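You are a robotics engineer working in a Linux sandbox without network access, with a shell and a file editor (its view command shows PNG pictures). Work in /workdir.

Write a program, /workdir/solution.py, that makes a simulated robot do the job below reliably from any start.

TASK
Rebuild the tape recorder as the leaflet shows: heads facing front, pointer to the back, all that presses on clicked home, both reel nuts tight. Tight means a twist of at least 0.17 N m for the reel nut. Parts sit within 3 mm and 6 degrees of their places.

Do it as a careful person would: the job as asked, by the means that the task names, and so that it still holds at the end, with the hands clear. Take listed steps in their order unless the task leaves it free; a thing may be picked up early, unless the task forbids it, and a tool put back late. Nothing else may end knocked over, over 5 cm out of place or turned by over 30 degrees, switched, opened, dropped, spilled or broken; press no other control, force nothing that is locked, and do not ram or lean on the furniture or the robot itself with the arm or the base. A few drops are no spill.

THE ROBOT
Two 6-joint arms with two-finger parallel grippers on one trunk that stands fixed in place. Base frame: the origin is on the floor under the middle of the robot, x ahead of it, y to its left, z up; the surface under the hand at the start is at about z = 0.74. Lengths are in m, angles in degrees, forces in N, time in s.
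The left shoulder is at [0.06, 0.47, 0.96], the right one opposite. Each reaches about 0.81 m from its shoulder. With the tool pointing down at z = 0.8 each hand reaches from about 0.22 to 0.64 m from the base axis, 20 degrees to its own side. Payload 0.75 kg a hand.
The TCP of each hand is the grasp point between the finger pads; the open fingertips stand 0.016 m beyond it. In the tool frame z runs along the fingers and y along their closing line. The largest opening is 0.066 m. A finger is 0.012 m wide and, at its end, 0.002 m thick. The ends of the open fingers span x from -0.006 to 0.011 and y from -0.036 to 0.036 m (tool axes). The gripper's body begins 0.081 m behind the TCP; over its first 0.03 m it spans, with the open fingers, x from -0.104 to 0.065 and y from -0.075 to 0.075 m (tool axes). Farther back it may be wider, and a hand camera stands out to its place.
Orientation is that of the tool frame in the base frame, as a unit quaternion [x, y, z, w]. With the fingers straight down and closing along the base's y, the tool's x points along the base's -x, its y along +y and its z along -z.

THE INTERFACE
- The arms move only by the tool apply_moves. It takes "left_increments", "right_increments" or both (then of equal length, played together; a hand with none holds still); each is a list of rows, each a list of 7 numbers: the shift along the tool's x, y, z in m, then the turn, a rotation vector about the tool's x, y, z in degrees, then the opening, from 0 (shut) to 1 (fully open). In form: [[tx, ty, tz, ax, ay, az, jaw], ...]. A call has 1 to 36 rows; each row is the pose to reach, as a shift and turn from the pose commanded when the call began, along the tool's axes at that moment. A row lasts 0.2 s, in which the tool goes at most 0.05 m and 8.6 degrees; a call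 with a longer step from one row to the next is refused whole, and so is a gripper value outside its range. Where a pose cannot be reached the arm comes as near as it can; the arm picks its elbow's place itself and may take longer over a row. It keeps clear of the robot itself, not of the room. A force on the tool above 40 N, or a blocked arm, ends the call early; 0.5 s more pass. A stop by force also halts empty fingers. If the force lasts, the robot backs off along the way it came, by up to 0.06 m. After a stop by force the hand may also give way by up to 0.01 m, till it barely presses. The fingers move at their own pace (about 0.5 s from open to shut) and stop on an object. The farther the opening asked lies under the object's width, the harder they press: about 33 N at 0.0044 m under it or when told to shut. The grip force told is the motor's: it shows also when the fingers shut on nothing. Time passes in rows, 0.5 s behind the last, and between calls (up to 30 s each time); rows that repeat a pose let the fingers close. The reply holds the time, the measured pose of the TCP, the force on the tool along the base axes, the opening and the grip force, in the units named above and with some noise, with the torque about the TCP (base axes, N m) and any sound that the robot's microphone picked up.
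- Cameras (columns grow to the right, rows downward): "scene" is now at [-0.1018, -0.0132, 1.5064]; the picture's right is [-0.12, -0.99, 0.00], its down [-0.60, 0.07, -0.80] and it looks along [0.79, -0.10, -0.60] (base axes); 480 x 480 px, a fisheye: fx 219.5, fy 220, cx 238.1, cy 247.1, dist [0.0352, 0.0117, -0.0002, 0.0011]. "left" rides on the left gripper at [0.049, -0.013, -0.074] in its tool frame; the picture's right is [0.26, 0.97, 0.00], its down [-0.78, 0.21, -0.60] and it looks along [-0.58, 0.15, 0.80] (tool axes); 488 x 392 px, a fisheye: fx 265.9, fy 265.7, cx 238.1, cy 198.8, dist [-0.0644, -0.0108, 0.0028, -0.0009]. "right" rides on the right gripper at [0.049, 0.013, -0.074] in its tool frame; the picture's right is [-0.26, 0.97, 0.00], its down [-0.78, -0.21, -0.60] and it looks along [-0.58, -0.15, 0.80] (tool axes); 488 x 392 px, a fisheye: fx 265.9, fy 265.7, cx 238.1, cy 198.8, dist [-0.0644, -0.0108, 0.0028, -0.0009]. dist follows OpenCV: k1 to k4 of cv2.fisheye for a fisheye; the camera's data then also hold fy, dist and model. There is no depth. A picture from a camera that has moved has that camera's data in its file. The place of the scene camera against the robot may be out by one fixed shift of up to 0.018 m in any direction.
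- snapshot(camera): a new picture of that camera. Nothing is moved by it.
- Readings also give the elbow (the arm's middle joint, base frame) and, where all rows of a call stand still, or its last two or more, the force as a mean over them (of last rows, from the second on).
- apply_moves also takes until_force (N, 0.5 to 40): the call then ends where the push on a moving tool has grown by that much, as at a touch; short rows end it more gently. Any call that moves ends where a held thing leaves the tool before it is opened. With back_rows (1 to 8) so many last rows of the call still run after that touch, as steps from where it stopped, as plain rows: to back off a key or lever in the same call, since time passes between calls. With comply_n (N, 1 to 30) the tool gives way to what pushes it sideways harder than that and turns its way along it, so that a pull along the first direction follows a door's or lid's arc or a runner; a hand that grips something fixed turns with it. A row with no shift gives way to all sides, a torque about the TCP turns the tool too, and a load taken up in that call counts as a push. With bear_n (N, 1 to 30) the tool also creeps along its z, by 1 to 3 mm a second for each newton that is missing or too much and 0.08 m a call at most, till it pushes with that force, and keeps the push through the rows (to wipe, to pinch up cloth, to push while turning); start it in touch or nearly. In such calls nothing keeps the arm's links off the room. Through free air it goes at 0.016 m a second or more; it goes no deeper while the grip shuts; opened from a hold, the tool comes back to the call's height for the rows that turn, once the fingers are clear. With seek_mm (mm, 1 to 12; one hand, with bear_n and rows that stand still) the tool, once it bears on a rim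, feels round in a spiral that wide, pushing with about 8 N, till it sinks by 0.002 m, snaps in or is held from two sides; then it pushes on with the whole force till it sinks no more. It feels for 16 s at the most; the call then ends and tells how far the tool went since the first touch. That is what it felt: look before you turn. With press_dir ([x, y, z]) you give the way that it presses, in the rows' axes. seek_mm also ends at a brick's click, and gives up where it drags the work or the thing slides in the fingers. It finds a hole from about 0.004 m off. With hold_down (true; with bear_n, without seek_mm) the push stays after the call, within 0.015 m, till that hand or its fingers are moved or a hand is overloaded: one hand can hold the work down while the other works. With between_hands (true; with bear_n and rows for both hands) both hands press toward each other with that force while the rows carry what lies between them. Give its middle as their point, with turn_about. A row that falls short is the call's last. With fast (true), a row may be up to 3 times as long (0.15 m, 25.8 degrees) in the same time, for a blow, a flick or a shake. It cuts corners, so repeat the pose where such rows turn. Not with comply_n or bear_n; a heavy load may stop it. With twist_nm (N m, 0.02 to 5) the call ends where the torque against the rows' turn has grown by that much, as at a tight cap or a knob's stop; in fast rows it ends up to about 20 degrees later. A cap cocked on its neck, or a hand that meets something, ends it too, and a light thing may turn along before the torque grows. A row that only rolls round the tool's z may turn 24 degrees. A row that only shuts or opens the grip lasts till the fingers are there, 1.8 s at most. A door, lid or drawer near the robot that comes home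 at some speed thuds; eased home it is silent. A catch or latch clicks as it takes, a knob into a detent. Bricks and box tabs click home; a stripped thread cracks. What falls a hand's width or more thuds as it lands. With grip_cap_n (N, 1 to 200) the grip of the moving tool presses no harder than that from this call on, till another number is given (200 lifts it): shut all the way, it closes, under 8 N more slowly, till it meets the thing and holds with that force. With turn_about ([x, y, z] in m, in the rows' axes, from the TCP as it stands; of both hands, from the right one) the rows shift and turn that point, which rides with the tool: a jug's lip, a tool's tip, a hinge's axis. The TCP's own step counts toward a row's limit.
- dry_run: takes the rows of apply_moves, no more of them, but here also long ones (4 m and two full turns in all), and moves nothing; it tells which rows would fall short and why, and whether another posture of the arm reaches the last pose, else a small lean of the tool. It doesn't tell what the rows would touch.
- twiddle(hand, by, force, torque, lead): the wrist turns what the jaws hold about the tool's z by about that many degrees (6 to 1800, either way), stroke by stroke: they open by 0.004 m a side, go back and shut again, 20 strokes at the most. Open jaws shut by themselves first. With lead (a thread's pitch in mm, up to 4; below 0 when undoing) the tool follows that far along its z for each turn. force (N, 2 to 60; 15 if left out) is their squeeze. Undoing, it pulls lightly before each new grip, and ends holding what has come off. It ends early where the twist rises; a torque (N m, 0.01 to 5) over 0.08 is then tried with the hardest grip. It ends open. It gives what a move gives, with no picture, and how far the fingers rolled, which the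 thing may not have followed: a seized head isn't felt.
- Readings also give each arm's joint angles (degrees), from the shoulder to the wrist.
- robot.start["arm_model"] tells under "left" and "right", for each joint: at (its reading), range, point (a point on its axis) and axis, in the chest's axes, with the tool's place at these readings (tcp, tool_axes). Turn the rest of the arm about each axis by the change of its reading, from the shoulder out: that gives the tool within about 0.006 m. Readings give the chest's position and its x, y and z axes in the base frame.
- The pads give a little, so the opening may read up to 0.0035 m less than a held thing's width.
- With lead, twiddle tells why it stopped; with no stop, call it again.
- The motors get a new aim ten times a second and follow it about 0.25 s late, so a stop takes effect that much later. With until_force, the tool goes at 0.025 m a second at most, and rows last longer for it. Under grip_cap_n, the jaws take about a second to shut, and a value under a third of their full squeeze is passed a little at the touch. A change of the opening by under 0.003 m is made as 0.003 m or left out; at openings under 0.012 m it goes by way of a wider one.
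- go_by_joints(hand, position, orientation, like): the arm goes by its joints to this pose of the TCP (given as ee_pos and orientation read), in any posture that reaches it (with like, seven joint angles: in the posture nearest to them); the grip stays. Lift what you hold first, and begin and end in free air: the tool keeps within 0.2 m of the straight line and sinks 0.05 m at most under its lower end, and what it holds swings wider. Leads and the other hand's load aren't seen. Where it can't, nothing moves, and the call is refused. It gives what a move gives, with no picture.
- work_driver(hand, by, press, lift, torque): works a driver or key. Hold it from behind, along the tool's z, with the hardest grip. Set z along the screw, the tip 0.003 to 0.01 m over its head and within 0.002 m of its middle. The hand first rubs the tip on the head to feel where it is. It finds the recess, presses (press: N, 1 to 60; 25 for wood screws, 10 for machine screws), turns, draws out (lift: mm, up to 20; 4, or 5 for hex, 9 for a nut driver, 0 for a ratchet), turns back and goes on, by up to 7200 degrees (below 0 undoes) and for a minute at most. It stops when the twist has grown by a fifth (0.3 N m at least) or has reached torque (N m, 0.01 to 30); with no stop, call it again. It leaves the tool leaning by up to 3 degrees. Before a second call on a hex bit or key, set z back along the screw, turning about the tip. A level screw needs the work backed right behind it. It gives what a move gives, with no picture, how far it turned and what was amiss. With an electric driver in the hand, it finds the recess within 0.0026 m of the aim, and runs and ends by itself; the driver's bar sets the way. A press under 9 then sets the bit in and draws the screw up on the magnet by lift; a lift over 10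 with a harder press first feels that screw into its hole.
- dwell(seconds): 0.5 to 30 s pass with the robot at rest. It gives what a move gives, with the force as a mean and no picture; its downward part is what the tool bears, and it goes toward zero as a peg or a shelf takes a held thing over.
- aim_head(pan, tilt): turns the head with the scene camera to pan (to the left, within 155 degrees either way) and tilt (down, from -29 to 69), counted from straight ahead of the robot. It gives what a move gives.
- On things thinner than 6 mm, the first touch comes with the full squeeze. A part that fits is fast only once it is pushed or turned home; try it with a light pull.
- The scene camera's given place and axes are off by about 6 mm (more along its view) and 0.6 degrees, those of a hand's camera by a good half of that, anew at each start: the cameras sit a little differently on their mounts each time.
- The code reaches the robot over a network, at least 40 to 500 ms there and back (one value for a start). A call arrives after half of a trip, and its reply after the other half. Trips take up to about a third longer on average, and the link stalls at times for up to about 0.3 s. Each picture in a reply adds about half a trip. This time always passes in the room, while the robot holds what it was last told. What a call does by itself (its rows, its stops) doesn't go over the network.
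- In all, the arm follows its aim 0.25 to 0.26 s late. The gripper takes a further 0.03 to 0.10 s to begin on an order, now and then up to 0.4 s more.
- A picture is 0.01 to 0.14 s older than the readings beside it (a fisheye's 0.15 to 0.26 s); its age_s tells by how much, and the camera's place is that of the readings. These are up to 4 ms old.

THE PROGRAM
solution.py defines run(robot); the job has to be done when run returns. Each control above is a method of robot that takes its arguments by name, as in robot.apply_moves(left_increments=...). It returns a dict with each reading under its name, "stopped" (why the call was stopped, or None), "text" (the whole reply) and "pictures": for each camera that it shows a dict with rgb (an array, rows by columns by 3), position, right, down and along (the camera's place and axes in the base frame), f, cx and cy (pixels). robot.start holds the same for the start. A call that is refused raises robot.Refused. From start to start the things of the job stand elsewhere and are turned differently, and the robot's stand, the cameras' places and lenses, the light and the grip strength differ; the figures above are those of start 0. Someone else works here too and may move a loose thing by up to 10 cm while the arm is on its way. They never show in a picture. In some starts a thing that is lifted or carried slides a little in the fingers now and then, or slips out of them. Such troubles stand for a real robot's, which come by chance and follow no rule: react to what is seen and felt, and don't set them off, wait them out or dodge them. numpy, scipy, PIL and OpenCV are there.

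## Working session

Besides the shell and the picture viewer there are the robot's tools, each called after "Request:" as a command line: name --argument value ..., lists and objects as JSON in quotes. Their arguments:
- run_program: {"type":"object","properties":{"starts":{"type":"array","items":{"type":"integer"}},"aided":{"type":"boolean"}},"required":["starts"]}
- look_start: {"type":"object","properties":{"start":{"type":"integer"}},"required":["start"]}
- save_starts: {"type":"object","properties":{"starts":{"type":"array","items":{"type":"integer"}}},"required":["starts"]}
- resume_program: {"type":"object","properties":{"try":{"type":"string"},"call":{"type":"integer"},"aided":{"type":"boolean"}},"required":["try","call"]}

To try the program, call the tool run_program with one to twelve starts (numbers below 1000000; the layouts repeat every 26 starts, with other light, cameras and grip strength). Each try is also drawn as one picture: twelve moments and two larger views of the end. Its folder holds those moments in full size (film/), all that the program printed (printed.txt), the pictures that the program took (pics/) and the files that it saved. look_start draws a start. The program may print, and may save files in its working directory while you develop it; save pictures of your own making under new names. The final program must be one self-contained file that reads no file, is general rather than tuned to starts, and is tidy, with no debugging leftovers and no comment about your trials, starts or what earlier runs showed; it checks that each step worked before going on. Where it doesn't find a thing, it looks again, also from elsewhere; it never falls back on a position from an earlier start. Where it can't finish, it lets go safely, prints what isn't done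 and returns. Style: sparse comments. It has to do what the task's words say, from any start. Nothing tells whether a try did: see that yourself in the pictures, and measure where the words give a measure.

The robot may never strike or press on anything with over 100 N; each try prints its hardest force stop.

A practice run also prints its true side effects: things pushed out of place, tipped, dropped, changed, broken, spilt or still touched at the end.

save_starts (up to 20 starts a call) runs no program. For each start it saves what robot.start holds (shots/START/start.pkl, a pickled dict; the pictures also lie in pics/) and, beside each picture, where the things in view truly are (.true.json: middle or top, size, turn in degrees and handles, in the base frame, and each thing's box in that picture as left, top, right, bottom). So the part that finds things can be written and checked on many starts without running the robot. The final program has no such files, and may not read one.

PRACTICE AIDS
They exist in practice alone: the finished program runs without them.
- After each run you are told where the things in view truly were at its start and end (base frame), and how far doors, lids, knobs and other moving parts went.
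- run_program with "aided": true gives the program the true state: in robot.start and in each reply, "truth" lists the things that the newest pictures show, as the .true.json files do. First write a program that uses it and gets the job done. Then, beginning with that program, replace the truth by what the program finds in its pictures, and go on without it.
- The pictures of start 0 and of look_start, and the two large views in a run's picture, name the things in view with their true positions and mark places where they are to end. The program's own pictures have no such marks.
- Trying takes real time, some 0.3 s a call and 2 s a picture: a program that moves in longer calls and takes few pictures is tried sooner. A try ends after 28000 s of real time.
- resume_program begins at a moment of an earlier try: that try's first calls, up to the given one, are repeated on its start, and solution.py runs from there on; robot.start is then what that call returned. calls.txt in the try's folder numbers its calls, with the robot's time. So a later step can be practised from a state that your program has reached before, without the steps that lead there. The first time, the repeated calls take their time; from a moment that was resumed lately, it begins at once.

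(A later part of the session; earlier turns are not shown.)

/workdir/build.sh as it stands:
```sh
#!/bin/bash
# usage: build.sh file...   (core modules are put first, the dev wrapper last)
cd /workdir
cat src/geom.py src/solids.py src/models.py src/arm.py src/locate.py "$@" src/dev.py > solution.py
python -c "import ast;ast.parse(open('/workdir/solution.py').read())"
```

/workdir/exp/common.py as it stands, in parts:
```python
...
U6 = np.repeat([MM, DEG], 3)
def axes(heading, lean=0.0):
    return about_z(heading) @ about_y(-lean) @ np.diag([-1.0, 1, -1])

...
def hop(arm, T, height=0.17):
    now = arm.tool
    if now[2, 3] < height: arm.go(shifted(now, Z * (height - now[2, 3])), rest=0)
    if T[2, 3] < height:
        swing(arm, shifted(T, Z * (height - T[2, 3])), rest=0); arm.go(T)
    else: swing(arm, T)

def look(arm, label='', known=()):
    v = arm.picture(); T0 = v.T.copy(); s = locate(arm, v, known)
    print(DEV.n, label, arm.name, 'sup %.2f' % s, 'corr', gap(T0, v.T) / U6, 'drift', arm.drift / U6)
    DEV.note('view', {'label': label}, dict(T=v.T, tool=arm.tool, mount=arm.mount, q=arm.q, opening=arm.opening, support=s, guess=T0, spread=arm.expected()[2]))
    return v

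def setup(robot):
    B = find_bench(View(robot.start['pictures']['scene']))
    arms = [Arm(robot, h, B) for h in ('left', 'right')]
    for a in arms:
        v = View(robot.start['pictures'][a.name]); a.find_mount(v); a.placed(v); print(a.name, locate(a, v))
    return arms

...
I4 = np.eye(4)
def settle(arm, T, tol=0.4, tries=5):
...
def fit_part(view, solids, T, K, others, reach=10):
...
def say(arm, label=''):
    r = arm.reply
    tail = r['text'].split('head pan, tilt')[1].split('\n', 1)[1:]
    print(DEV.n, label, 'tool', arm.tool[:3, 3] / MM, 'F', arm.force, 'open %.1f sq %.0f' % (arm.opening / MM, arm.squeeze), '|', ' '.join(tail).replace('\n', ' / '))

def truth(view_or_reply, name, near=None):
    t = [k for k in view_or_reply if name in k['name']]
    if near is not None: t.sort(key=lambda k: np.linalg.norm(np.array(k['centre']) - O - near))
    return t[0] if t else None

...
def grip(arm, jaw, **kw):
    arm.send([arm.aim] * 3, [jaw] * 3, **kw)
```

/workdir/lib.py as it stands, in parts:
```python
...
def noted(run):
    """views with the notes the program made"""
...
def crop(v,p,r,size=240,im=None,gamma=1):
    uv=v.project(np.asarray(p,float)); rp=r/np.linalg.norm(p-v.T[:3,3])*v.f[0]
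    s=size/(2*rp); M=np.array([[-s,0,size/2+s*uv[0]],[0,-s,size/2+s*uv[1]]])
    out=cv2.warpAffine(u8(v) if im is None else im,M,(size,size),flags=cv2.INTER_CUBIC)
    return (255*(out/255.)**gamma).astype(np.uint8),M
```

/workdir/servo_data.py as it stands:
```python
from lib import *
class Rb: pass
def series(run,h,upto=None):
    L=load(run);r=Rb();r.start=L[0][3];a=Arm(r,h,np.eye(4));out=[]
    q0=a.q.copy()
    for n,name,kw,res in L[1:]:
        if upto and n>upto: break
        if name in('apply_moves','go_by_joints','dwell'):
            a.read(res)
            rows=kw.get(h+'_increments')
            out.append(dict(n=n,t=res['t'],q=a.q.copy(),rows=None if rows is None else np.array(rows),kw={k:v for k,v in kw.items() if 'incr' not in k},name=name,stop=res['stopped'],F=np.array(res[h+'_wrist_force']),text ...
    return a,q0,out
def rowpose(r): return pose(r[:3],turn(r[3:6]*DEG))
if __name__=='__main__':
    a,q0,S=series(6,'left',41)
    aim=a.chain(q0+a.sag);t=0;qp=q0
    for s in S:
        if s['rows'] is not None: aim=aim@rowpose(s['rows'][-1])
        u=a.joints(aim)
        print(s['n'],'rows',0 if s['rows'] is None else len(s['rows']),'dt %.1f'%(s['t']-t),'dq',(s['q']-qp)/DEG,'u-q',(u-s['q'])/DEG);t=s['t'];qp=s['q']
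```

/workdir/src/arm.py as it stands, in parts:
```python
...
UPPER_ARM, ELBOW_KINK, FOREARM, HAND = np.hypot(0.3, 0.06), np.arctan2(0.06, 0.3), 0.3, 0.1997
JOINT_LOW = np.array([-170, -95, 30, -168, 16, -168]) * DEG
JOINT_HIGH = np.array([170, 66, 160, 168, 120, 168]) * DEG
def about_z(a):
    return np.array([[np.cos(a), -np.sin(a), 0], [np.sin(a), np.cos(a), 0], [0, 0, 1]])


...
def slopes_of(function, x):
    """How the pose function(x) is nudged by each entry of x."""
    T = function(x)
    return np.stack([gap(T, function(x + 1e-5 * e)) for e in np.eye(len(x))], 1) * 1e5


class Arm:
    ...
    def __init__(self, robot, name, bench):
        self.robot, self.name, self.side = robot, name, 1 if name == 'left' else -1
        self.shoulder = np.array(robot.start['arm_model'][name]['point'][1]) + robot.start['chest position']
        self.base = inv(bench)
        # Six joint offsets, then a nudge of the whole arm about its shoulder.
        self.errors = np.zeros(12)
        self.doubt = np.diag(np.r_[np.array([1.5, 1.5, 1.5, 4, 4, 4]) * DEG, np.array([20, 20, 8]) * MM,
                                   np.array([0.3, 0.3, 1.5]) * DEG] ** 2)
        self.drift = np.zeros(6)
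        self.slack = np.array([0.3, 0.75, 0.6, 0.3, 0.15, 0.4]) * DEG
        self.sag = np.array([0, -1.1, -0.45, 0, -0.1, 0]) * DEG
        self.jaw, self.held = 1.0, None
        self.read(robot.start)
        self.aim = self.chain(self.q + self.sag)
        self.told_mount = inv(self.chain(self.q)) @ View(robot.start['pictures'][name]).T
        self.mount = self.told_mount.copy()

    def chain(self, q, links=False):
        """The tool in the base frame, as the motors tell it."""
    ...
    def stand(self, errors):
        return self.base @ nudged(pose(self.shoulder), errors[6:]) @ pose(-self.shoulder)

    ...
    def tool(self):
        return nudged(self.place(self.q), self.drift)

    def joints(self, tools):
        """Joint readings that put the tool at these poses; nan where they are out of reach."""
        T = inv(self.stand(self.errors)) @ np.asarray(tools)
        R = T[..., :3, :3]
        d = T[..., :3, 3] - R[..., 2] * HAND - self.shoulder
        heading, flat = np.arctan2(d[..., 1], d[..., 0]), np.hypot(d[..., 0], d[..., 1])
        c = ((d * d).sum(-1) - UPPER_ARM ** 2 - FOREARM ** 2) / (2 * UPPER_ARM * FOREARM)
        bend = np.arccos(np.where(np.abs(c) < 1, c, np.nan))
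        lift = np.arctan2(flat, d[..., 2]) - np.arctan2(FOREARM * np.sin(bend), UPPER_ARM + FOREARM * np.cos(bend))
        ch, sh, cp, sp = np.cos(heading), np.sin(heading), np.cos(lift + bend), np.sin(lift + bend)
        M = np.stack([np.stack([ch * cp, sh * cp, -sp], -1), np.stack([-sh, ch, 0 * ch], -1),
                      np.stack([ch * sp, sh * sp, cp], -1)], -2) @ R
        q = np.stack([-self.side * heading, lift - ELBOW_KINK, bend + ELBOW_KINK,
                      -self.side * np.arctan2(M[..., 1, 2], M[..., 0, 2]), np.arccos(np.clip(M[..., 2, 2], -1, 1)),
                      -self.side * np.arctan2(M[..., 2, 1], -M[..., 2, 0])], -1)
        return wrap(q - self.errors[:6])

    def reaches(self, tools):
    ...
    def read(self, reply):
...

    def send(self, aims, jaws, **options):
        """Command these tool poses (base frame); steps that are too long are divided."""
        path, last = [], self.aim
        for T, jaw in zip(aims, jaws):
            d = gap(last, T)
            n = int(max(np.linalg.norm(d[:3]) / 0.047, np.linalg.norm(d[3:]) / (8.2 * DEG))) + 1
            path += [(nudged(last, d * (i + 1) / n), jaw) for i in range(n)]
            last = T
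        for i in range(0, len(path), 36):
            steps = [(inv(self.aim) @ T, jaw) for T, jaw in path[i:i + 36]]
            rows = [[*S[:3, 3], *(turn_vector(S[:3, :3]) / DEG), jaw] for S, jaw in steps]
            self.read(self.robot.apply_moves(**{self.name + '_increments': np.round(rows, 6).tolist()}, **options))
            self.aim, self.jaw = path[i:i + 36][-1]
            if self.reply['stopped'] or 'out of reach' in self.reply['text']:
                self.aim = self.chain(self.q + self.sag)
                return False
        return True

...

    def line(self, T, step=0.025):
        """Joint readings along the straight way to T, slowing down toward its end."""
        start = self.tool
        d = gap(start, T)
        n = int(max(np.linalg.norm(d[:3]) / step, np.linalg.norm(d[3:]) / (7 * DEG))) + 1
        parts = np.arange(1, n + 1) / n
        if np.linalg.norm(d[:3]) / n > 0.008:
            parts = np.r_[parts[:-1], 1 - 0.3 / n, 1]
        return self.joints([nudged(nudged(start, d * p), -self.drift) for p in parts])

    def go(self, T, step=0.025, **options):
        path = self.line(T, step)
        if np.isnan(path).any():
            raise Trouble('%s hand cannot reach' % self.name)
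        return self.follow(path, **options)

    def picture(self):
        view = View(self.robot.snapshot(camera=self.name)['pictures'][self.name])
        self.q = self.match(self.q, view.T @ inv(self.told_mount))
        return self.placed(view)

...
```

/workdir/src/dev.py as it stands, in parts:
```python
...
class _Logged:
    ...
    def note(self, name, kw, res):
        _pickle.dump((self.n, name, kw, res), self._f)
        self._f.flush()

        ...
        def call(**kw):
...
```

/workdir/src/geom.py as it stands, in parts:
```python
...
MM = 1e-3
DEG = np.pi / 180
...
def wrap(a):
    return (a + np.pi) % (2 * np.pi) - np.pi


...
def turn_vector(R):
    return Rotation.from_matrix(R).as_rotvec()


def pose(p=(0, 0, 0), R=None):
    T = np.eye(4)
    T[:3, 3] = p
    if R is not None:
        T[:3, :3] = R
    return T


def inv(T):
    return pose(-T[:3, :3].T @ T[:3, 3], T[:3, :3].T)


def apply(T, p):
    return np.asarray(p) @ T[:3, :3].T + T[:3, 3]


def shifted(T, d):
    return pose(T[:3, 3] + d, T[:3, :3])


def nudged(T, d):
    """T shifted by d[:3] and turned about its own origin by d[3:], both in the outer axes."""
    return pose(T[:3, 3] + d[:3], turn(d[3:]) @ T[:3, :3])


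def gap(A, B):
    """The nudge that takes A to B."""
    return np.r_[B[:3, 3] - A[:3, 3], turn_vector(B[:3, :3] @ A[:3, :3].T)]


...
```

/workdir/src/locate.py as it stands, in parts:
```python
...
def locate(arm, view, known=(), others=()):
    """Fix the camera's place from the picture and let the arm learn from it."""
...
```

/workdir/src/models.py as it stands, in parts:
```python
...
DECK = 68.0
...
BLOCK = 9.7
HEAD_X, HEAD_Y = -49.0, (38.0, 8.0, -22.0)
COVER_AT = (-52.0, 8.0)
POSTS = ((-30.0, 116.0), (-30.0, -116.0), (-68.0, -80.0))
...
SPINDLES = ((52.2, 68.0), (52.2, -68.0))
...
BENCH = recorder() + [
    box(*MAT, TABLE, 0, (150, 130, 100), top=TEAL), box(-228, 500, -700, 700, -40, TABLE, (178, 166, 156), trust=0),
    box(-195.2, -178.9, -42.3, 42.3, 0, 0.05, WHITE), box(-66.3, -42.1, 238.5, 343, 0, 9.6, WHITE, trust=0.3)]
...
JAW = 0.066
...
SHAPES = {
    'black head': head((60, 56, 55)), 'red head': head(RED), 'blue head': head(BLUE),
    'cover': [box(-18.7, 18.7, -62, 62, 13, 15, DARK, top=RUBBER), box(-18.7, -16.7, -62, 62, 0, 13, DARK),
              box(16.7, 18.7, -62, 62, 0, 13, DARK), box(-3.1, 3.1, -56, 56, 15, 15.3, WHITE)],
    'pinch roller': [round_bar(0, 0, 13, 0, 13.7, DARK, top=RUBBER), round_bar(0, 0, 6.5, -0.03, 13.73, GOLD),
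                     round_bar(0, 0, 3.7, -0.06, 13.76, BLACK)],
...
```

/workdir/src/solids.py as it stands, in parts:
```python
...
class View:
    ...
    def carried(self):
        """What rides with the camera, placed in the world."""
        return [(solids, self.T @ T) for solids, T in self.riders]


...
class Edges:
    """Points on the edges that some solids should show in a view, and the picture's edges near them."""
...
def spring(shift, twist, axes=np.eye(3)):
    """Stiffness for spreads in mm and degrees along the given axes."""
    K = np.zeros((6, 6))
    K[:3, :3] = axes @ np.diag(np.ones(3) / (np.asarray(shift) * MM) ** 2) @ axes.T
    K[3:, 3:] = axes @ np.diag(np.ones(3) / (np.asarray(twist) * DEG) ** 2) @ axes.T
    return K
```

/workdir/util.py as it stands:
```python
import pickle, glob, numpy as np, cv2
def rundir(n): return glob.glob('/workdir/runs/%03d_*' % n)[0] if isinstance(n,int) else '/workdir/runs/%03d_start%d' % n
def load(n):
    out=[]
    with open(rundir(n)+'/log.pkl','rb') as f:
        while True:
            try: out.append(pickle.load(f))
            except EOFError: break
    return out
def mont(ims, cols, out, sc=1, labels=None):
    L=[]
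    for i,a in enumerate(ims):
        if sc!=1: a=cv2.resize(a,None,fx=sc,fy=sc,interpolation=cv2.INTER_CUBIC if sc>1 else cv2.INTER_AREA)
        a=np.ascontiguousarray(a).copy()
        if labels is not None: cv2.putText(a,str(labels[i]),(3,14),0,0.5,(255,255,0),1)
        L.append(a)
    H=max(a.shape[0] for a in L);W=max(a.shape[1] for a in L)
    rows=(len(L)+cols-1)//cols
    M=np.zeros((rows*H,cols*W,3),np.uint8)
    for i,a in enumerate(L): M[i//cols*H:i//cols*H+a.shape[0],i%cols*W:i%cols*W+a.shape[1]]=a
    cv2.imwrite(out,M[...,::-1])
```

```bash
cd /workdir && cat > t_kp2.py <<'EOF'
from servo_data import *
for h in('left','right'):
  for run in ((7,0),(7,2)):
    a,q0,S=series(run,h);L={n:res for n,name,kw,res in load(run) if name=='apply_moves'}
    aim=a.chain(q0+a.sag);E=[];W=[]
    for s in S:
        aim=aim@rowpose(s['rows'][-1]);r=L[s['n']]
        W.append(np.r_[r[h+'_wrist_force'],r[h+'_torque']]);E.append((a.joints(aim)-s['q'])/DEG)
    E=np.array(E);W=np.array(W);J=slopes_of(a.chain,s['q'])
    print(h,run,'W mean',W.mean(0),'sd',W.std(0));print('tau mean',(W@J).mean(0),'sd',(W@J).std(0)); print('E mean',E.mean(0),'sd',E.std(0))
    print(' corr tau/E',np.array([np.corrcoef((W@J)[:,j],E[:,j])[0,1] for j in range(6)]))
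    print(' corr tauF/E',np.array([np.corrcoef((W[:,:3]@J[:3])[:,j],E[:,j])[0,1] for j in range(6)]))
    print(' corr tau-/E',np.array([np.corrcoef((W*[1,1,1,-1,-1,-1]@J)[:,j],E[:,j])[0,1] for j in range(6)]))
    if run==(7,0) and h=='left':
        for e,t in list(zip(E,W@J))[25:50]: print(e,t)
EOF
python t_kp2.py
```

```text
left (7, 0) W mean [ 1.54 -1.15 -0.29  0.02  0.01 -0.  ] sd [4.38 3.51 2.08 0.06 0.07 0.08]
tau mean [-0.05  0.13 -0.37 -0.03 -0.35 -0.  ] sd [0.31 1.09 1.53 0.15 1.1  0.08]
E mean [-0.02 -1.69 -0.48  0.08 -0.09 -0.05] sd [0.2  0.67 0.36 0.15 0.23 0.3 ]
 corr tau/E [-0.35 -0.67 -0.52 -0.3  -0.21 -0.8 ]
 corr tauF/E [-0.47 -0.66 -0.51 -0.21 -0.2    nan]
 corr tau-/E [-0.54 -0.65 -0.5  -0.06 -0.2   0.8 ]
[-0.19 -2.25 -0.78  0.14 -0.37  0.15] [ 0.07  2.15  1.67 -0.02  0.41 -0.04]
[-0.31 -1.76 -0.97  0.03 -0.02 -0.54] [-0.13  1.55  1.03 -0.01  0.16  0.08]
[ 0.24 -1.06 -0.16  0.07  0.03  0.47] [-0.26 -0.71 -0.25 -0.23  0.12 -0.12]
[-0.21 -2.53 -0.1  -0.15 -0.14 -0.06] [ 0.12  0.28 -2.44  0.14 -2.15  0.1 ]
[-0.26 -2.47 -0.62  0.03 -0.26  0.01] [ 0.57  1.83  0.89  0.14 -0.06 -0.07]
[-0.   -2.39 -0.91 -0.04 -0.17  0.41] [-0.08  2.    0.48 -0.01 -0.47 -0.09]
[ 0.19 -0.87 -0.5   0.14  0.29  0.01] [-0.02 -1.05 -0.6  -0.13 -0.02 -0.11]
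[-0.37 -2.54 -1.02  0.13 -0.14 -0.66] [ 0.3   2.04  1.    0.23 -0.17  0.09]
[ 0.33 -1.09 -0.57 -0.18 -0.17  0.19] [-0.13 -0.28  0.73 -0.01  0.77 -0.08]
[ 0.16 -1.17 -0.54  0.08  0.21  0.14] [-0.16 -0.97 -1.33 -0.13 -0.59 -0.05]
[ 0.08 -1.06 -0.71  0.28  0.04  0.04] [-0.24 -0.55 -0.54 -0.2  -0.13 -0.09]
[-0.25 -2.51  0.03  0.03 -0.19 -0.12] [ 0.21 -0.28 -3.14  0.15 -2.54  0.11]
[-0.16 -2.31 -0.77 -0.3  -0.25 -0.04] [-0.13  1.91  1.39  0.07  0.21  0.08]
[ 0.13 -1.18  0.19  0.37 -0.35  0.01] [-0.07 -1.18 -1.02 -0.16 -0.27 -0.13]
[ 0.13 -1.06 -0.05  0.28 -0.09  0.05] [-0.01 -1.41 -1.21 -0.14 -0.33 -0.14]
[ 0.22 -1.03 -0.14  0.23 -0.05  0.28] [-0.31 -1.06 -1.18 -0.23 -0.54 -0.1 ]
[ 0.31 -1.25 -0.14 -0.06 -0.36  0.43] [-0.12 -0.68  0.14 -0.14  0.46 -0.07]
[ 0.35 -1.11 -0.36  0.09  0.1   0.45] [-0.09 -1.18 -0.83 -0.12 -0.12 -0.07]
[ 0.31 -1.09 -0.16  0.21 -0.07  0.52] [ 0.18 -0.83  0.03 -0.04  0.38 -0.11]
[ 0.24 -0.96 -0.38  0.28  0.21  0.45] [-0.11 -0.36  0.05 -0.13  0.16 -0.1 ]
[ 0.16 -0.85 -0.33  0.37  0.24 -0.1 ] [-0.69 -1.2  -0.53 -0.33  0.07 -0.06]
[ 0.23 -0.97 -0.24  0.22  0.06  0.04] [-0.58 -1.38 -1.   -0.36 -0.16 -0.1 ]
[ 0.3  -0.76 -0.47 -0.04  0.25  0.22] [-0.23 -1.28 -0.91 -0.23 -0.18 -0.09]
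[-0.25 -2.68 -0.85  0.08 -0.26 -0.58] [ 0.3   2.47  1.26  0.23 -0.04  0.09]
[-0.27 -2.75 -0.58  0.15 -0.33 -0.51] [ 0.01  2.26  1.13  0.13 -0.11  0.12]
left (7, 2) W mean [ 0.54 -0.44 -0.72 -0.01 -0.01  0.01] sd [4.27 3.54 2.17 0.07 0.08 0.07]
tau mean [-0.01  0.34  0.04 -0.   -0.14  0.01] sd [0.29 1.17 1.65 0.15 1.1  0.07]
E mean [-0.03 -1.48 -0.57  0.09 -0.1  -0.08] sd [0.23 0.64 0.47 0.16 0.24 0.26]
 corr tau/E [-0.31 -0.67 -0.45 -0.16 -0.28 -0.69]
 corr tauF/E [-0.37 -0.67 -0.42 -0.04 -0.29   nan]
 corr tau-/E [-0.41 -0.66 -0.4   0.13 -0.29  0.69]
right (7, 0) W mean [ 0.48  0.35 -0.62  0.   -0.01  0.02] sd [2.64 1.81 2.53 0.06 0.08 0.08]
tau mean [ 0.04  0.13 -0.11 -0.   -0.13 -0.01] sd [0.28 0.84 1.22 0.18 0.62 0.08]
E mean [-0.02 -0.91 -0.36  0.02 -0.08  0.12] sd [0.26 0.48 0.35 0.2  0.21 0.25]
 corr tau/E [-0.64 -0.75 -0.86 -0.44 -0.03 -0.38]
 corr tauF/E [-0.62 -0.75 -0.85 -0.34  0.03   nan]
 corr tau-/E [-0.57 -0.74 -0.84 -0.15  0.08  0.38]
right (7, 2) W mean [ 0.6   0.16 -0.73  0.    0.01  0.01] sd [2.65 1.81 2.6  0.05 0.07 0.08]
tau mean [-0.04  0.18 -0.08 -0.03 -0.12 -0.01] sd [0.24 0.78 1.13 0.16 0.63 0.08]
E mean [-0.03 -1.02 -0.4   0.18 -0.04 -0.14] sd [0.26 0.46 0.3  0.16 0.22 0.3 ]
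 corr tau/E [-0.49 -0.78 -0.65 -0.37 -0.2  -0.63]
 corr tauF/E [-0.54 -0.77 -0.65 -0.23 -0.18   nan]
 corr tau-/E [-0.55 -0.75 -0.65  0.02 -0.16  0.63]
numpy/lib/_function_base_impl.py:3065: RuntimeWarning: invalid value encountered in divide
  c /= stddev[:, None]
numpy/lib/_function_base_impl.py:3066: RuntimeWarning: invalid value encountered in divide
  c /= stddev[None, :]
```

```bash
cd /workdir && python - <<'EOF'
from servo_data import *
a,q0,S=series(6,'left')
for p,s in zip(S,S[1:]):
    if s['n'] in (40,41,42,44,45,47,78,79,81,82,84,113,114,116,117):
        r=s['rows'];print(s['n'],s['kw'],'rows',len(r),r[-1]*[1e3,1e3,1e3,1,1,1,1],'moved',gap(np.eye(4),inv(a.chain(p['q']))@a.chain(s['q']))/np.repeat([MM,DEG],3),'F',s['F'],'dt %.1f'%(s['t']-p['t']))
print([s for s in S if s['n']==42][0]['text'])
EOF
```

```text
40 {} rows 2 [ 0.19 -0.    3.31  0.69  0.09 -1.71  0.  ] moved [ 0.07  0.2   0.08  0.39 -0.45 -1.02] F [ 2.7  0.  11.4] dt 1.1
41 {'bear_n': 12} rows 8 [0. 0. 0. 0. 0. 0. 0.] moved [-0.12 -0.06  0.11  0.   -0.01 -0.11] F [ 2.3  0.7 14.2] dt 2.2
42 {'bear_n': 28} rows 8 [0. 0. 0. 0. 0. 0. 0.] moved [-1.91  0.97 13.91  0.15 -0.5  -0.34] F [-1.9  3.3 30.3] dt 2.3
44 {} rows 3 [0.   0.   0.   0.   0.   0.   0.43] moved [ 0.4  -5.49 -0.01  0.22 -0.13  0.58] F [-3.8  3.2 28.2] dt 1.7
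45 {} rows 5 [ -3.84 -11.47 -58.65   0.5   -1.26   0.72   0.43] moved [ 10.09  -2.2  -21.41  -0.56   3.11  -0.02] F [ 0.2  0.1 -4.8] dt 1.6
47 {} rows 3 [  9.49  -2.12 -18.61  -0.44   2.93   0.34   0.47] moved [  9.31  -3.71 -18.54  -0.41   2.64   0.47] F [ 1.   0.3 -4.7] dt 1.5
78 {'bear_n': 12} rows 8 [0. 0. 0. 0. 0. 0. 0.] moved [-0.   -0.01 -0.1   0.   -0.   -0.  ] F [-6.2  1.4 13.3] dt 2.3
79 {'bear_n': 28} rows 8 [0. 0. 0. 0. 0. 0. 0.] moved [-0.28  0.13  0.6  -0.02 -0.11  0.  ] F [-12.3   4.7  30.6] dt 2.2
81 {} rows 3 [0.   0.   0.   0.   0.   0.   0.18] moved [ 0.09 -7.58  0.85  0.53 -0.3   0.48] F [-10.2   1.8  26.9] dt 1.7
82 {} rows 5 [ -2.47 -11.16 -58.78   0.88  -1.45   0.56   0.18] moved [  1.06   1.95 -28.82  -0.66   0.91  -0.37] F [ 1.5  0.2 -4.5] dt 1.7
84 {} rows 1 [ 0.29  4.9  10.7  -0.76  0.65 -0.56  0.52] moved [-4.1   2.85 -0.26 -0.15 -0.91 -0.33] F [ 2.3 -1.7  1.1] dt 1.6
113 {'bear_n': 12} rows 8 [0. 0. 0. 0. 0. 0. 0.] moved [ 0.1  -0.1  -0.01 -0.17 -0.16 -0.15] F [ 2.7 -1.4 13.5] dt 2.2
114 {'bear_n': 28} rows 8 [0. 0. 0. 0. 0. 0. 0.] moved [-0.74  0.33  9.88 -0.26 -0.4  -0.16] F [-5.3  5.1 27. ] dt 2.3
116 {} rows 3 [0.   0.   0.   0.   0.   0.   0.45] moved [ 0.02  4.83 -0.48 -0.74 -0.24 -0.12] F [-5.7  6.7 23.1] dt 1.7
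117 {} rows 5 [ -6.73   8.7  -60.37  -1.68  -0.97  -0.15   0.45] moved [  4.45  -4.39 -21.24   2.18   2.18  -0.32] F [ 4.  -2.8 -3.3] dt 1.7
t: 58.6
left_ee_pos: [0.4507, 0.236, 0.8362]
left_orientation: [0.149, 0.988, -0.047, 0.007]
left_wrist_force: [-1.9, 3.3, 30.3]
left_mean force: [-0.68, 2.22, 22.2]
left_torque: [0.55, 0.38, -0.01]
left_opening: 0.0167
left_gripper_force: 33.0
left_joint angles: [28.8, 28.0, 0.0, 94.6, 5.9, 55.0, 8.3]
left_elbow: [0.2298, 0.3769, 1.1971]
right_ee_pos: [0.2776, -0.3329, 1.0526]
right_orientation: [-0.024, 0.999, -0.036, 0.027]
right_wrist_force: [0.1, 0.8, -1.4]
right_mean force: [0.68, 1.01, 0.12]
right_torque: [0.05, 0.0, -0.02]
right_opening: 0.0659
right_gripper_force: 0.1
right_joint angles: [36.2, -19.5, 0.0, 111.6, -5.2, 87.7, 33.6]
right_elbow: [0.0251, -0.4959, 1.263]
left joints allow a turn about the tool's z of: [180.0, -160.0]
chest position: [-0.0006, -0.0, 0.9599]
chest axes: [[1.0, 0.0, 0.0006], [0.0, 1.0, 0.0001], [-0.0006, -0.0001, 1.0]]
head pan, tilt: [-7.2, 37.0]
```

```bash
cd /workdir
python - <<'EOF'
from lib import *
ims=[];labs=[]
for v in noted(6):
    if 'part' in v.info and v.n not in (60,67,80):
        P=v.info['part'];im,M=crop(v,P[:3,3]+Z*.005,.035,480,gamma=.7)
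        e=Edges(v,[(SHAPES[v.info['name']],P),(BENCH,np.eye(4))]+v.carried(),[],3,3)
        for q in e.uv: cv2.circle(im,tuple(int(k) for k in M@np.r_[q,1]),1,(0,255,0),-1)
        ims.append(im);labs.append(f'{v.n} {v.label}')
mont(ims,3,'v/a.png',1,labs)
EOF
```

```text
(no output)
```

View /workdir/v/a.png

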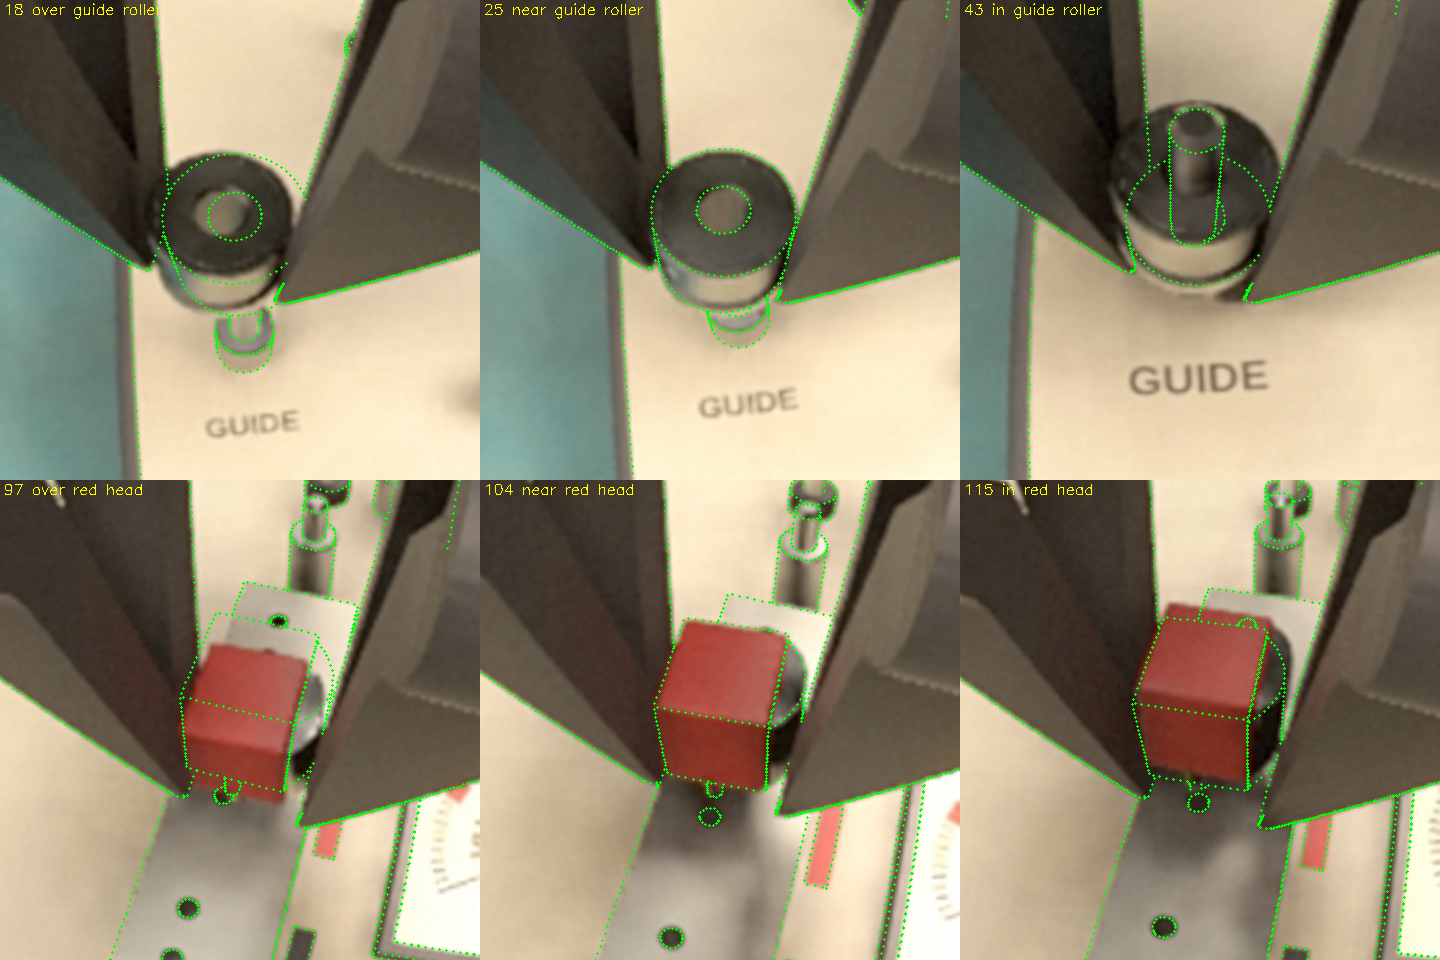

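```bash
cd /workdir && python - <<'EOF'
s=open('src/arm.py').read()
s=s.replace("""        self.slack = np.array([0.3, 0.75, 0.6, 0.3, 0.15, 0.4]) * DEG
        self.sag = np.array([0, -1.1, -0.45, 0, -0.1, 0]) * DEG
        self.jaw, self.held = 1.0, None
        self.read(robot.start)
        self.aim = self.chain(self.q + self.sag)
""","""        self.jaw, self.held = 1.0, None
        self.read(robot.start)
        self.forget_aim(0.4)
""")
s=s.replace("""    def joints(self, tools):
        \"\"\"Joint readings that put the tool at these poses; nan where they are out of reach.\"\"\"
        T = inv(self.stand(self.errors)) @ np.asarray(tools)
        R = T[..., :3, :3]
""","""    def joints(self, tools):
        \"\"\"Joint readings that put the tool at these poses; nan where they are out of reach.\"\"\"
        return wrap(self.unchain(inv(self.stand(self.errors)) @ np.asarray(tools)) - self.errors[:6])

    def unchain(self, T):
        R = T[..., :3, :3]
""")
s=s.replace("        q = np.stack([-self.side * heading,","        return np.stack([-self.side * heading,").replace("        return wrap(q - self.errors[:6])\n","")
a=s.index("    def send(");b=s.index("    def line(")
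s=s[:a]+'''    def sag(self, q):
        """What the command must add to joint angles q to hold the arm's weight."""
        out = about_z(-self.side * q[0])[:, 0]
        upper, fore, hand = np.diff([self.shoulder, *self.chain(q, True), self.chain(q)[:3, 3]], axis=0) @ out
        return np.array([0, -3.1 * (upper + fore + 0.45 * hand), -1.75 * (fore + 0.45 * hand), 0, -0.8 * hand, 0]) * DEG

    def command(self, q, lead=0, push=np.zeros(3)):
        """The pose to command so that the joints slide to q the way of `lead` and the tool pushes with a force."""
        sag = self.sag(q)
        slack = np.array([0.25, 0.2 - 0.35 * sag[1] / DEG, 0.4, 0.12, 0.08, 0.28]) * DEG
        give = slopes_of(self.chain, q)[:3].T @ (push @ self.base[:3, :3]) / STIFFNESS if push.any() else 0
        return self.chain(q + sag + lead * slack + give)

    def forget_aim(self, doubt=1.0):
        """The commanded pose isn't told: guess it from the pose and the force."""
        self.aim, self.aim_doubt = self.command(self.q, push=-self.force), np.full(6, (doubt * DEG) ** 2)

    def send(self, aims, jaws, **options):
        """Command these tool poses (base frame); steps that are too long are divided."""
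        path, last = [], self.aim
        for T, jaw in zip(aims, jaws):
            d = gap(last, T)
            n = int(max(np.linalg.norm(d[:3]) / 0.047, np.linalg.norm(d[3:]) / (8.2 * DEG))) + 1
            path += [(nudged(last, d * (i + 1) / n), jaw) for i in range(n)]
            last = T
        for i in range(0, len(path), 36):
            steps = [(inv(self.aim) @ T, jaw) for T, jaw in path[i:i + 36]]
            rows = [[*S[:3, 3], *(turn_vector(S[:3, :3]) / DEG), jaw] for S, jaw in steps]
            self.read(self.robot.apply_moves(**{self.name + '_increments': np.round(rows, 6).tolist()}, **options))
            self.aim, self.jaw = path[i:i + 36][-1]
            if self.reply['stopped'] or 'out of reach' in self.reply['text'] or 'bear_n' in options:
                self.forget_aim()
                return False
        return True

    def follow(self, path, jaw=None, rest=1, free=True, push=np.zeros(3), **options):
        """Go through these joint readings, leading each joint by its slack."""
        aims, mark, lead = [], self.q.copy(), np.zeros(6)
        for q in path:
            moves = np.abs(q - mark) > 0.08 * DEG
            lead, mark = np.where(moves, np.sign(q - mark), lead), np.where(moves, q, mark)
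            aims.append(self.command(q, lead, push))
        aims += aims[-1:] * rest
        before = self.q
        done = self.send(aims, [self.jaw if jaw is None else jaw] * len(aims), **options)
        if done and free:
            miss = path[-1] - self.q
            self.aim_doubt += (0.03 * DEG + 0.004 * np.abs(self.q - before).max()) ** 2
            gain = np.where((lead != 0) | (np.abs(miss) > 0.3 * DEG), self.aim_doubt / (self.aim_doubt + (0.18 * DEG) ** 2), 0)
            self.aim_doubt = self.aim_doubt * (1 - gain) + (gain * np.maximum(np.abs(miss) - 0.35 * DEG, 0) / 2) ** 2
            self.aim = nudged(self.aim, -slopes_of(self.chain, self.q) @ (gain * miss))
        return done

'''+s[b:]
s=s.replace("JOINT_LOW =","STIFFNESS = np.array([60, 170, 230, 25, 50, 20.0])\nJOINT_LOW =")
open('src/arm.py','w').write(s)
s=open('exp/common.py').read()
s+='''
def mode():
    import os
    return int(os.getcwd().split('start')[-1]) // 26

def find(name, near):
    t = truth(DEV.truth, name, np.array(near) - O)
    return np.array([*(np.array(t['centre']) - O)[:2], 0]), t['yaw'] * DEG

def show(name, near):
    t = truth(DEV.truth, name, near)
    print('   truth', t and ((np.array(t['centre']) - O) / MM, t['yaw'], t['tilt']))

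def pick(a, name, p, heading, depth, width, lean=0, yaw=0, off=(0, 0, 0), clear=0.014, rel=False):
    P = pose(p, about_z(yaw))
    def grasp(P):
        Rm = axes(heading, lean)
        if rel: Rm = P[:3, :3] @ Rm
        return pose(apply(P, off) + Z * depth - Rm @ [0.004, 0, 0.016], Rm)
    a.jaw = min(1, (width + clear) / JAW)
    hop(a, shifted(grasp(P), Z * 0.03), 0.14); v = look(a, 'pre ' + name)
    P, s = fit_part(v, SHAPES[name], P, spring((3, 3, .1), (.1, .1, 5)), [(BENCH, I4)])
    print(' part', P[:3, 3] / MM, '%.2f' % s)
    G = grasp(P)
    settle(a, shifted(G, Z * .02), 1.0, 3)
    a.go(G, step=0.008, free=False); say(a, 'at'); print('  miss', gap(G, a.tool) / U6)
    grip(a, 0); say(a, 'shut')
    H = inv(a.tool) @ P
    if not any(off): H[1, 3] = 0
    a.go(shifted(a.tool, Z * 0.03), step=0.008, free=False); a.go(shifted(a.tool, Z * 0.04)); say(a, 'up')
    return H

def held(a, name, H, label, K=None):
    v = a.picture(); v.riders.append((SHAPES[name], inv(a.mount) @ H)); T0 = v.T.copy()
    s0 = locate(a, v); v.riders.pop()
    P, s = fit_part(v, SHAPES[name], a.tool @ H, spring((1.5, .5, .7), (2, 4, 2), a.tool[:3, :3]) if K is None else K, [(BENCH, I4)], 8)
    H1 = inv(a.tool) @ P
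    print(DEV.n, label, 'sup %.2f' % s0, 'corr', gap(T0, v.T) / U6, 'held', gap(H, H1) / U6, '%.2f' % s)
    DEV.note('view', {'label': label}, dict(T=v.T, tool=a.tool, mount=a.mount, q=a.q, opening=a.opening, part=P, name=name))
    return H1

def aim_for(H, seat, z, heading=None, yaw=0, off=(0, 0)):
    if heading is not None:
        T = inv(H); yaw = heading - np.arctan2(-T[1, 0], -T[0, 0])
    return pose(np.array(seat) * MM + np.r_[off, z] * MM, about_z(yaw)) @ inv(H)

def rel(a, H, seat): return (a.tool @ H)[:3, 3] / MM - seat

def seek(a, H, seat, f, mm, n=3):
    t = a.reply['t']
    a.send([a.aim] * n, [a.jaw] * n, bear_n=f, seek_mm=mm, press_dir=list(-a.aim[2, :3])); say(a, 'seek %s %.1fs' % (rel(a, H, seat), a.reply['t'] - t))

def push(a, H, seat, f, n=3):
    a.follow([a.q], push=-Z * f, free=False, rest=n); say(a, 'push %d %s' % (f, rel(a, H, seat)))
'''
open('exp/common.py','w').write(s)
EOF
cat > exp/e5.py <<'EOF'

def over(a, name, H, seat, top, **k):
    hop(a, aim_for(H, seat, top + 10, **k), 0.16)
    H = held(a, name, H, 'over ' + name)
    settle(a, aim_for(H, seat, top + 3, **k), 0.8, 4)
    return H

def back(a, H, seat, top, **k):
    a.follow([a.q], free=False); say(a, 'relax %s' % rel(a, H, seat))
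    T = a.tool; a.go(shifted(T, Z * (top + 5 - rel(a, H, seat)[2]) * MM), step=0.006); say(a, 'back %s' % rel(a, H, seat))

def leave(a, name, tname, seat):
    a.follow([a.q], free=False); grip(a, min(1, (a.opening + 0.007) / JAW)); say(a, 'open')
    a.go(shifted(a.tool, Z * 0.04), step=0.008); say(a, 'away'); look(a, 'after ' + name); show(tname, np.array(seat) * MM)

def thumb(a, p, heading, forces):
    Rm = axes(heading); T = pose(np.array(p) * MM - Rm @ [0.004, 0, 0.016], Rm); a.jaw = 0
    a.go(shifted(T, Z * 0.02)); settle(a, shifted(T, Z * .003), 0.8, 3)
    for f in forces:
        a.follow([a.joints(T)], push=-Z * f, free=False, rest=3); say(a, 'thumb %d %s' % (f, gap(T, a.tool)[:3] / MM))
    a.follow([a.q], free=False); a.jaw = .5; a.go(shifted(a.tool, Z * 0.04))

def run(robot):
    global ARMS
    ARMS = L, R = setup(robot)
    a, m = L, mode()
    hop(R, pose([-0.2, -0.45, 0.3], axes(0)))
    for p, h, l in [((-0.08, 0.05, 0.18), -30, 0), ((-0.1, 0.2, 0.2), -60, -10)]:
        T = pose(p, axes(h * DEG, l * DEG)); hop(L, T); print(' miss', gap(T, a.tool) / U6); look(L, 'cal')
    if m == 0:
        H = pick(a, 'guide roller', [-0.151, 0.001, 0], 0, 0.004, 0.019)
        seat, top, k = np.array([*POSTS[0], DECK + 12.2]), 21.7, dict(heading=-20 * DEG)
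        H = over(a, 'guide roller', H, seat, top, **k)
        for off in ((0, 0), (0, 0), (0.7, 0), (0, 0.7), (-0.7, 0), (0, -.7), (1.4, 0), (0, 1.4)):
            a.go(aim_for(H, seat, top + 2, off=off, **k)); p0 = rel(a, H, seat)
            a.go(aim_for(H, seat, top - 5, off=off, **k), step=0.003, free=False); say(a, 'peck %s %s' % (p0, rel(a, H, seat)))
            a.go(aim_for(H, seat, top + 4, off=off, **k), step=0.004)
        for off in ((1.5, 0), (0, 2), (-3, 0)):
            settle(a, aim_for(H, seat, top + 1.5, off=off, **k), 1, 2); print(rel(a, H, seat)); seek(a, H, seat, 10, 4)
            if off[0] > -3: back(a, H, seat, top)
        held(a, 'guide roller', H, 'in'); leave(a, 'guide roller', 'guide', seat)
        H = pick(a, 'cap', [-0.166, -0.111, 0], 0, 0.003, 0.015)
        seat, top = np.array([*POSTS[0], DECK + 26.5]), 7.4
        H = over(a, 'cap', H, seat, top, **k); seek(a, H, seat, 10, 3); push(a, H, seat, 15); push(a, H, seat, 20)
        held(a, 'cap', H, 'in'); leave(a, 'cap', 'cap', seat)
        thumb(a, seat + [0, 0, 10], -20 * DEG, (10, 18, 26, 32)); look(a); show('cap', seat * MM)
    if m == 1:
        for name, tn, y, i, hd in (('red head', 'red rec', 0.2525, 1, 0), ('blue head', 'blue', 0.3285, 2, -90)):
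            H = pick(a, name, [-0.0516, y, 0.0096], hd * DEG, 0.007, 0.016 if hd == 0 else .02, rel=True, off=(-.0012 if hd == 0 else -.003, 0, 0), clear=.01)
            seat, top = np.array([HEAD_X, HEAD_Y[i], DECK + BLOCK]), 9
            H = over(a, name, H, seat, top); seek(a, H, seat, 10, 3); held(a, name, H, 'in'); show(tn, seat * MM)
            push(a, H, seat, 14); push(a, H, seat, 19)
            held(a, name, H, 'in'); leave(a, name, tn, seat)
            thumb(a, seat + [-1, 0, 17.6], hd * DEG, (10, 18, 26, 32)); look(a); show(tn, seat * MM)
    if m == 2:
        H = pick(a, 'cover', [-0.186, 0.160, 0], 0, 0.004, 0.038, yaw=-11 * DEG) if False else pick(a, 'cover', [-0.186, 0.160, 0], -90 * DEG, 0.005, 0.038, yaw=-11 * DEG, rel=True)
        seat, top = np.array([*COVER_AT, DECK + 18.7]), 8.2
        H = over(a, 'cover', H, seat, top); seek(a, H, seat, 10, 3); held(a, 'cover', H, 'in'); show('cover', seat * MM)
        push(a, H, seat, 14); push(a, H, seat, 19); held(a, 'cover', H, 'in'); leave(a, 'cover', 'cover', seat)
        thumb(a, seat + [0, 0, 15], 0, (10, 18, 26, 32)); look(a); show('cover', seat * MM)
        H = pick(a, 'guide roller', [-0.151, 0.001, 0], 0, 0.004, 0.019)
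    if m == 3:
        H = pick(a, 'platform', [0.1257, 0.2026, 0], 20 * DEG, 0.004, 0.052, lean=12 * DEG)
        seat, top, k = np.array([*SPINDLES[0], DECK + 0.8]), 34.4, dict(heading=-30 * DEG)
        H = over(a, 'platform', H, seat, top, **k); seek(a, H, seat, 10, 3); seek(a, H, seat, 10, 3); held(a, 'platform', H, 'in'); show('platform', seat * MM)
        push(a, H, seat, 14); push(a, H, seat, 19); leave(a, 'platform', 'platform', seat)
        H = pick(a, 'red reel', [0.0655, 0.318, 0.009], 180 * DEG, 0.002, 0.056, yaw=(100 - 120 + 30 + 90 + 60) * DEG - 60 * DEG, rel=True) if False else None
        H = pick(a, 'red reel', [0.0655, 0.318, 0.009], -120 * DEG, 0.002, 0.056, yaw=100 * DEG, rel=True)
        seat, top = np.array([*SPINDLES[0], DECK + 13]), 22.2
        H = over(a, 'red reel', H, seat, top, **k); seek(a, H, seat, 10, 3); held(a, 'red reel', H, 'in'); show('red tape', seat * MM)
        leave(a, 'red reel', 'red tape', seat)
EOF
./build.sh exp/common.py exp/e5.py
```

```text
(no output)
```

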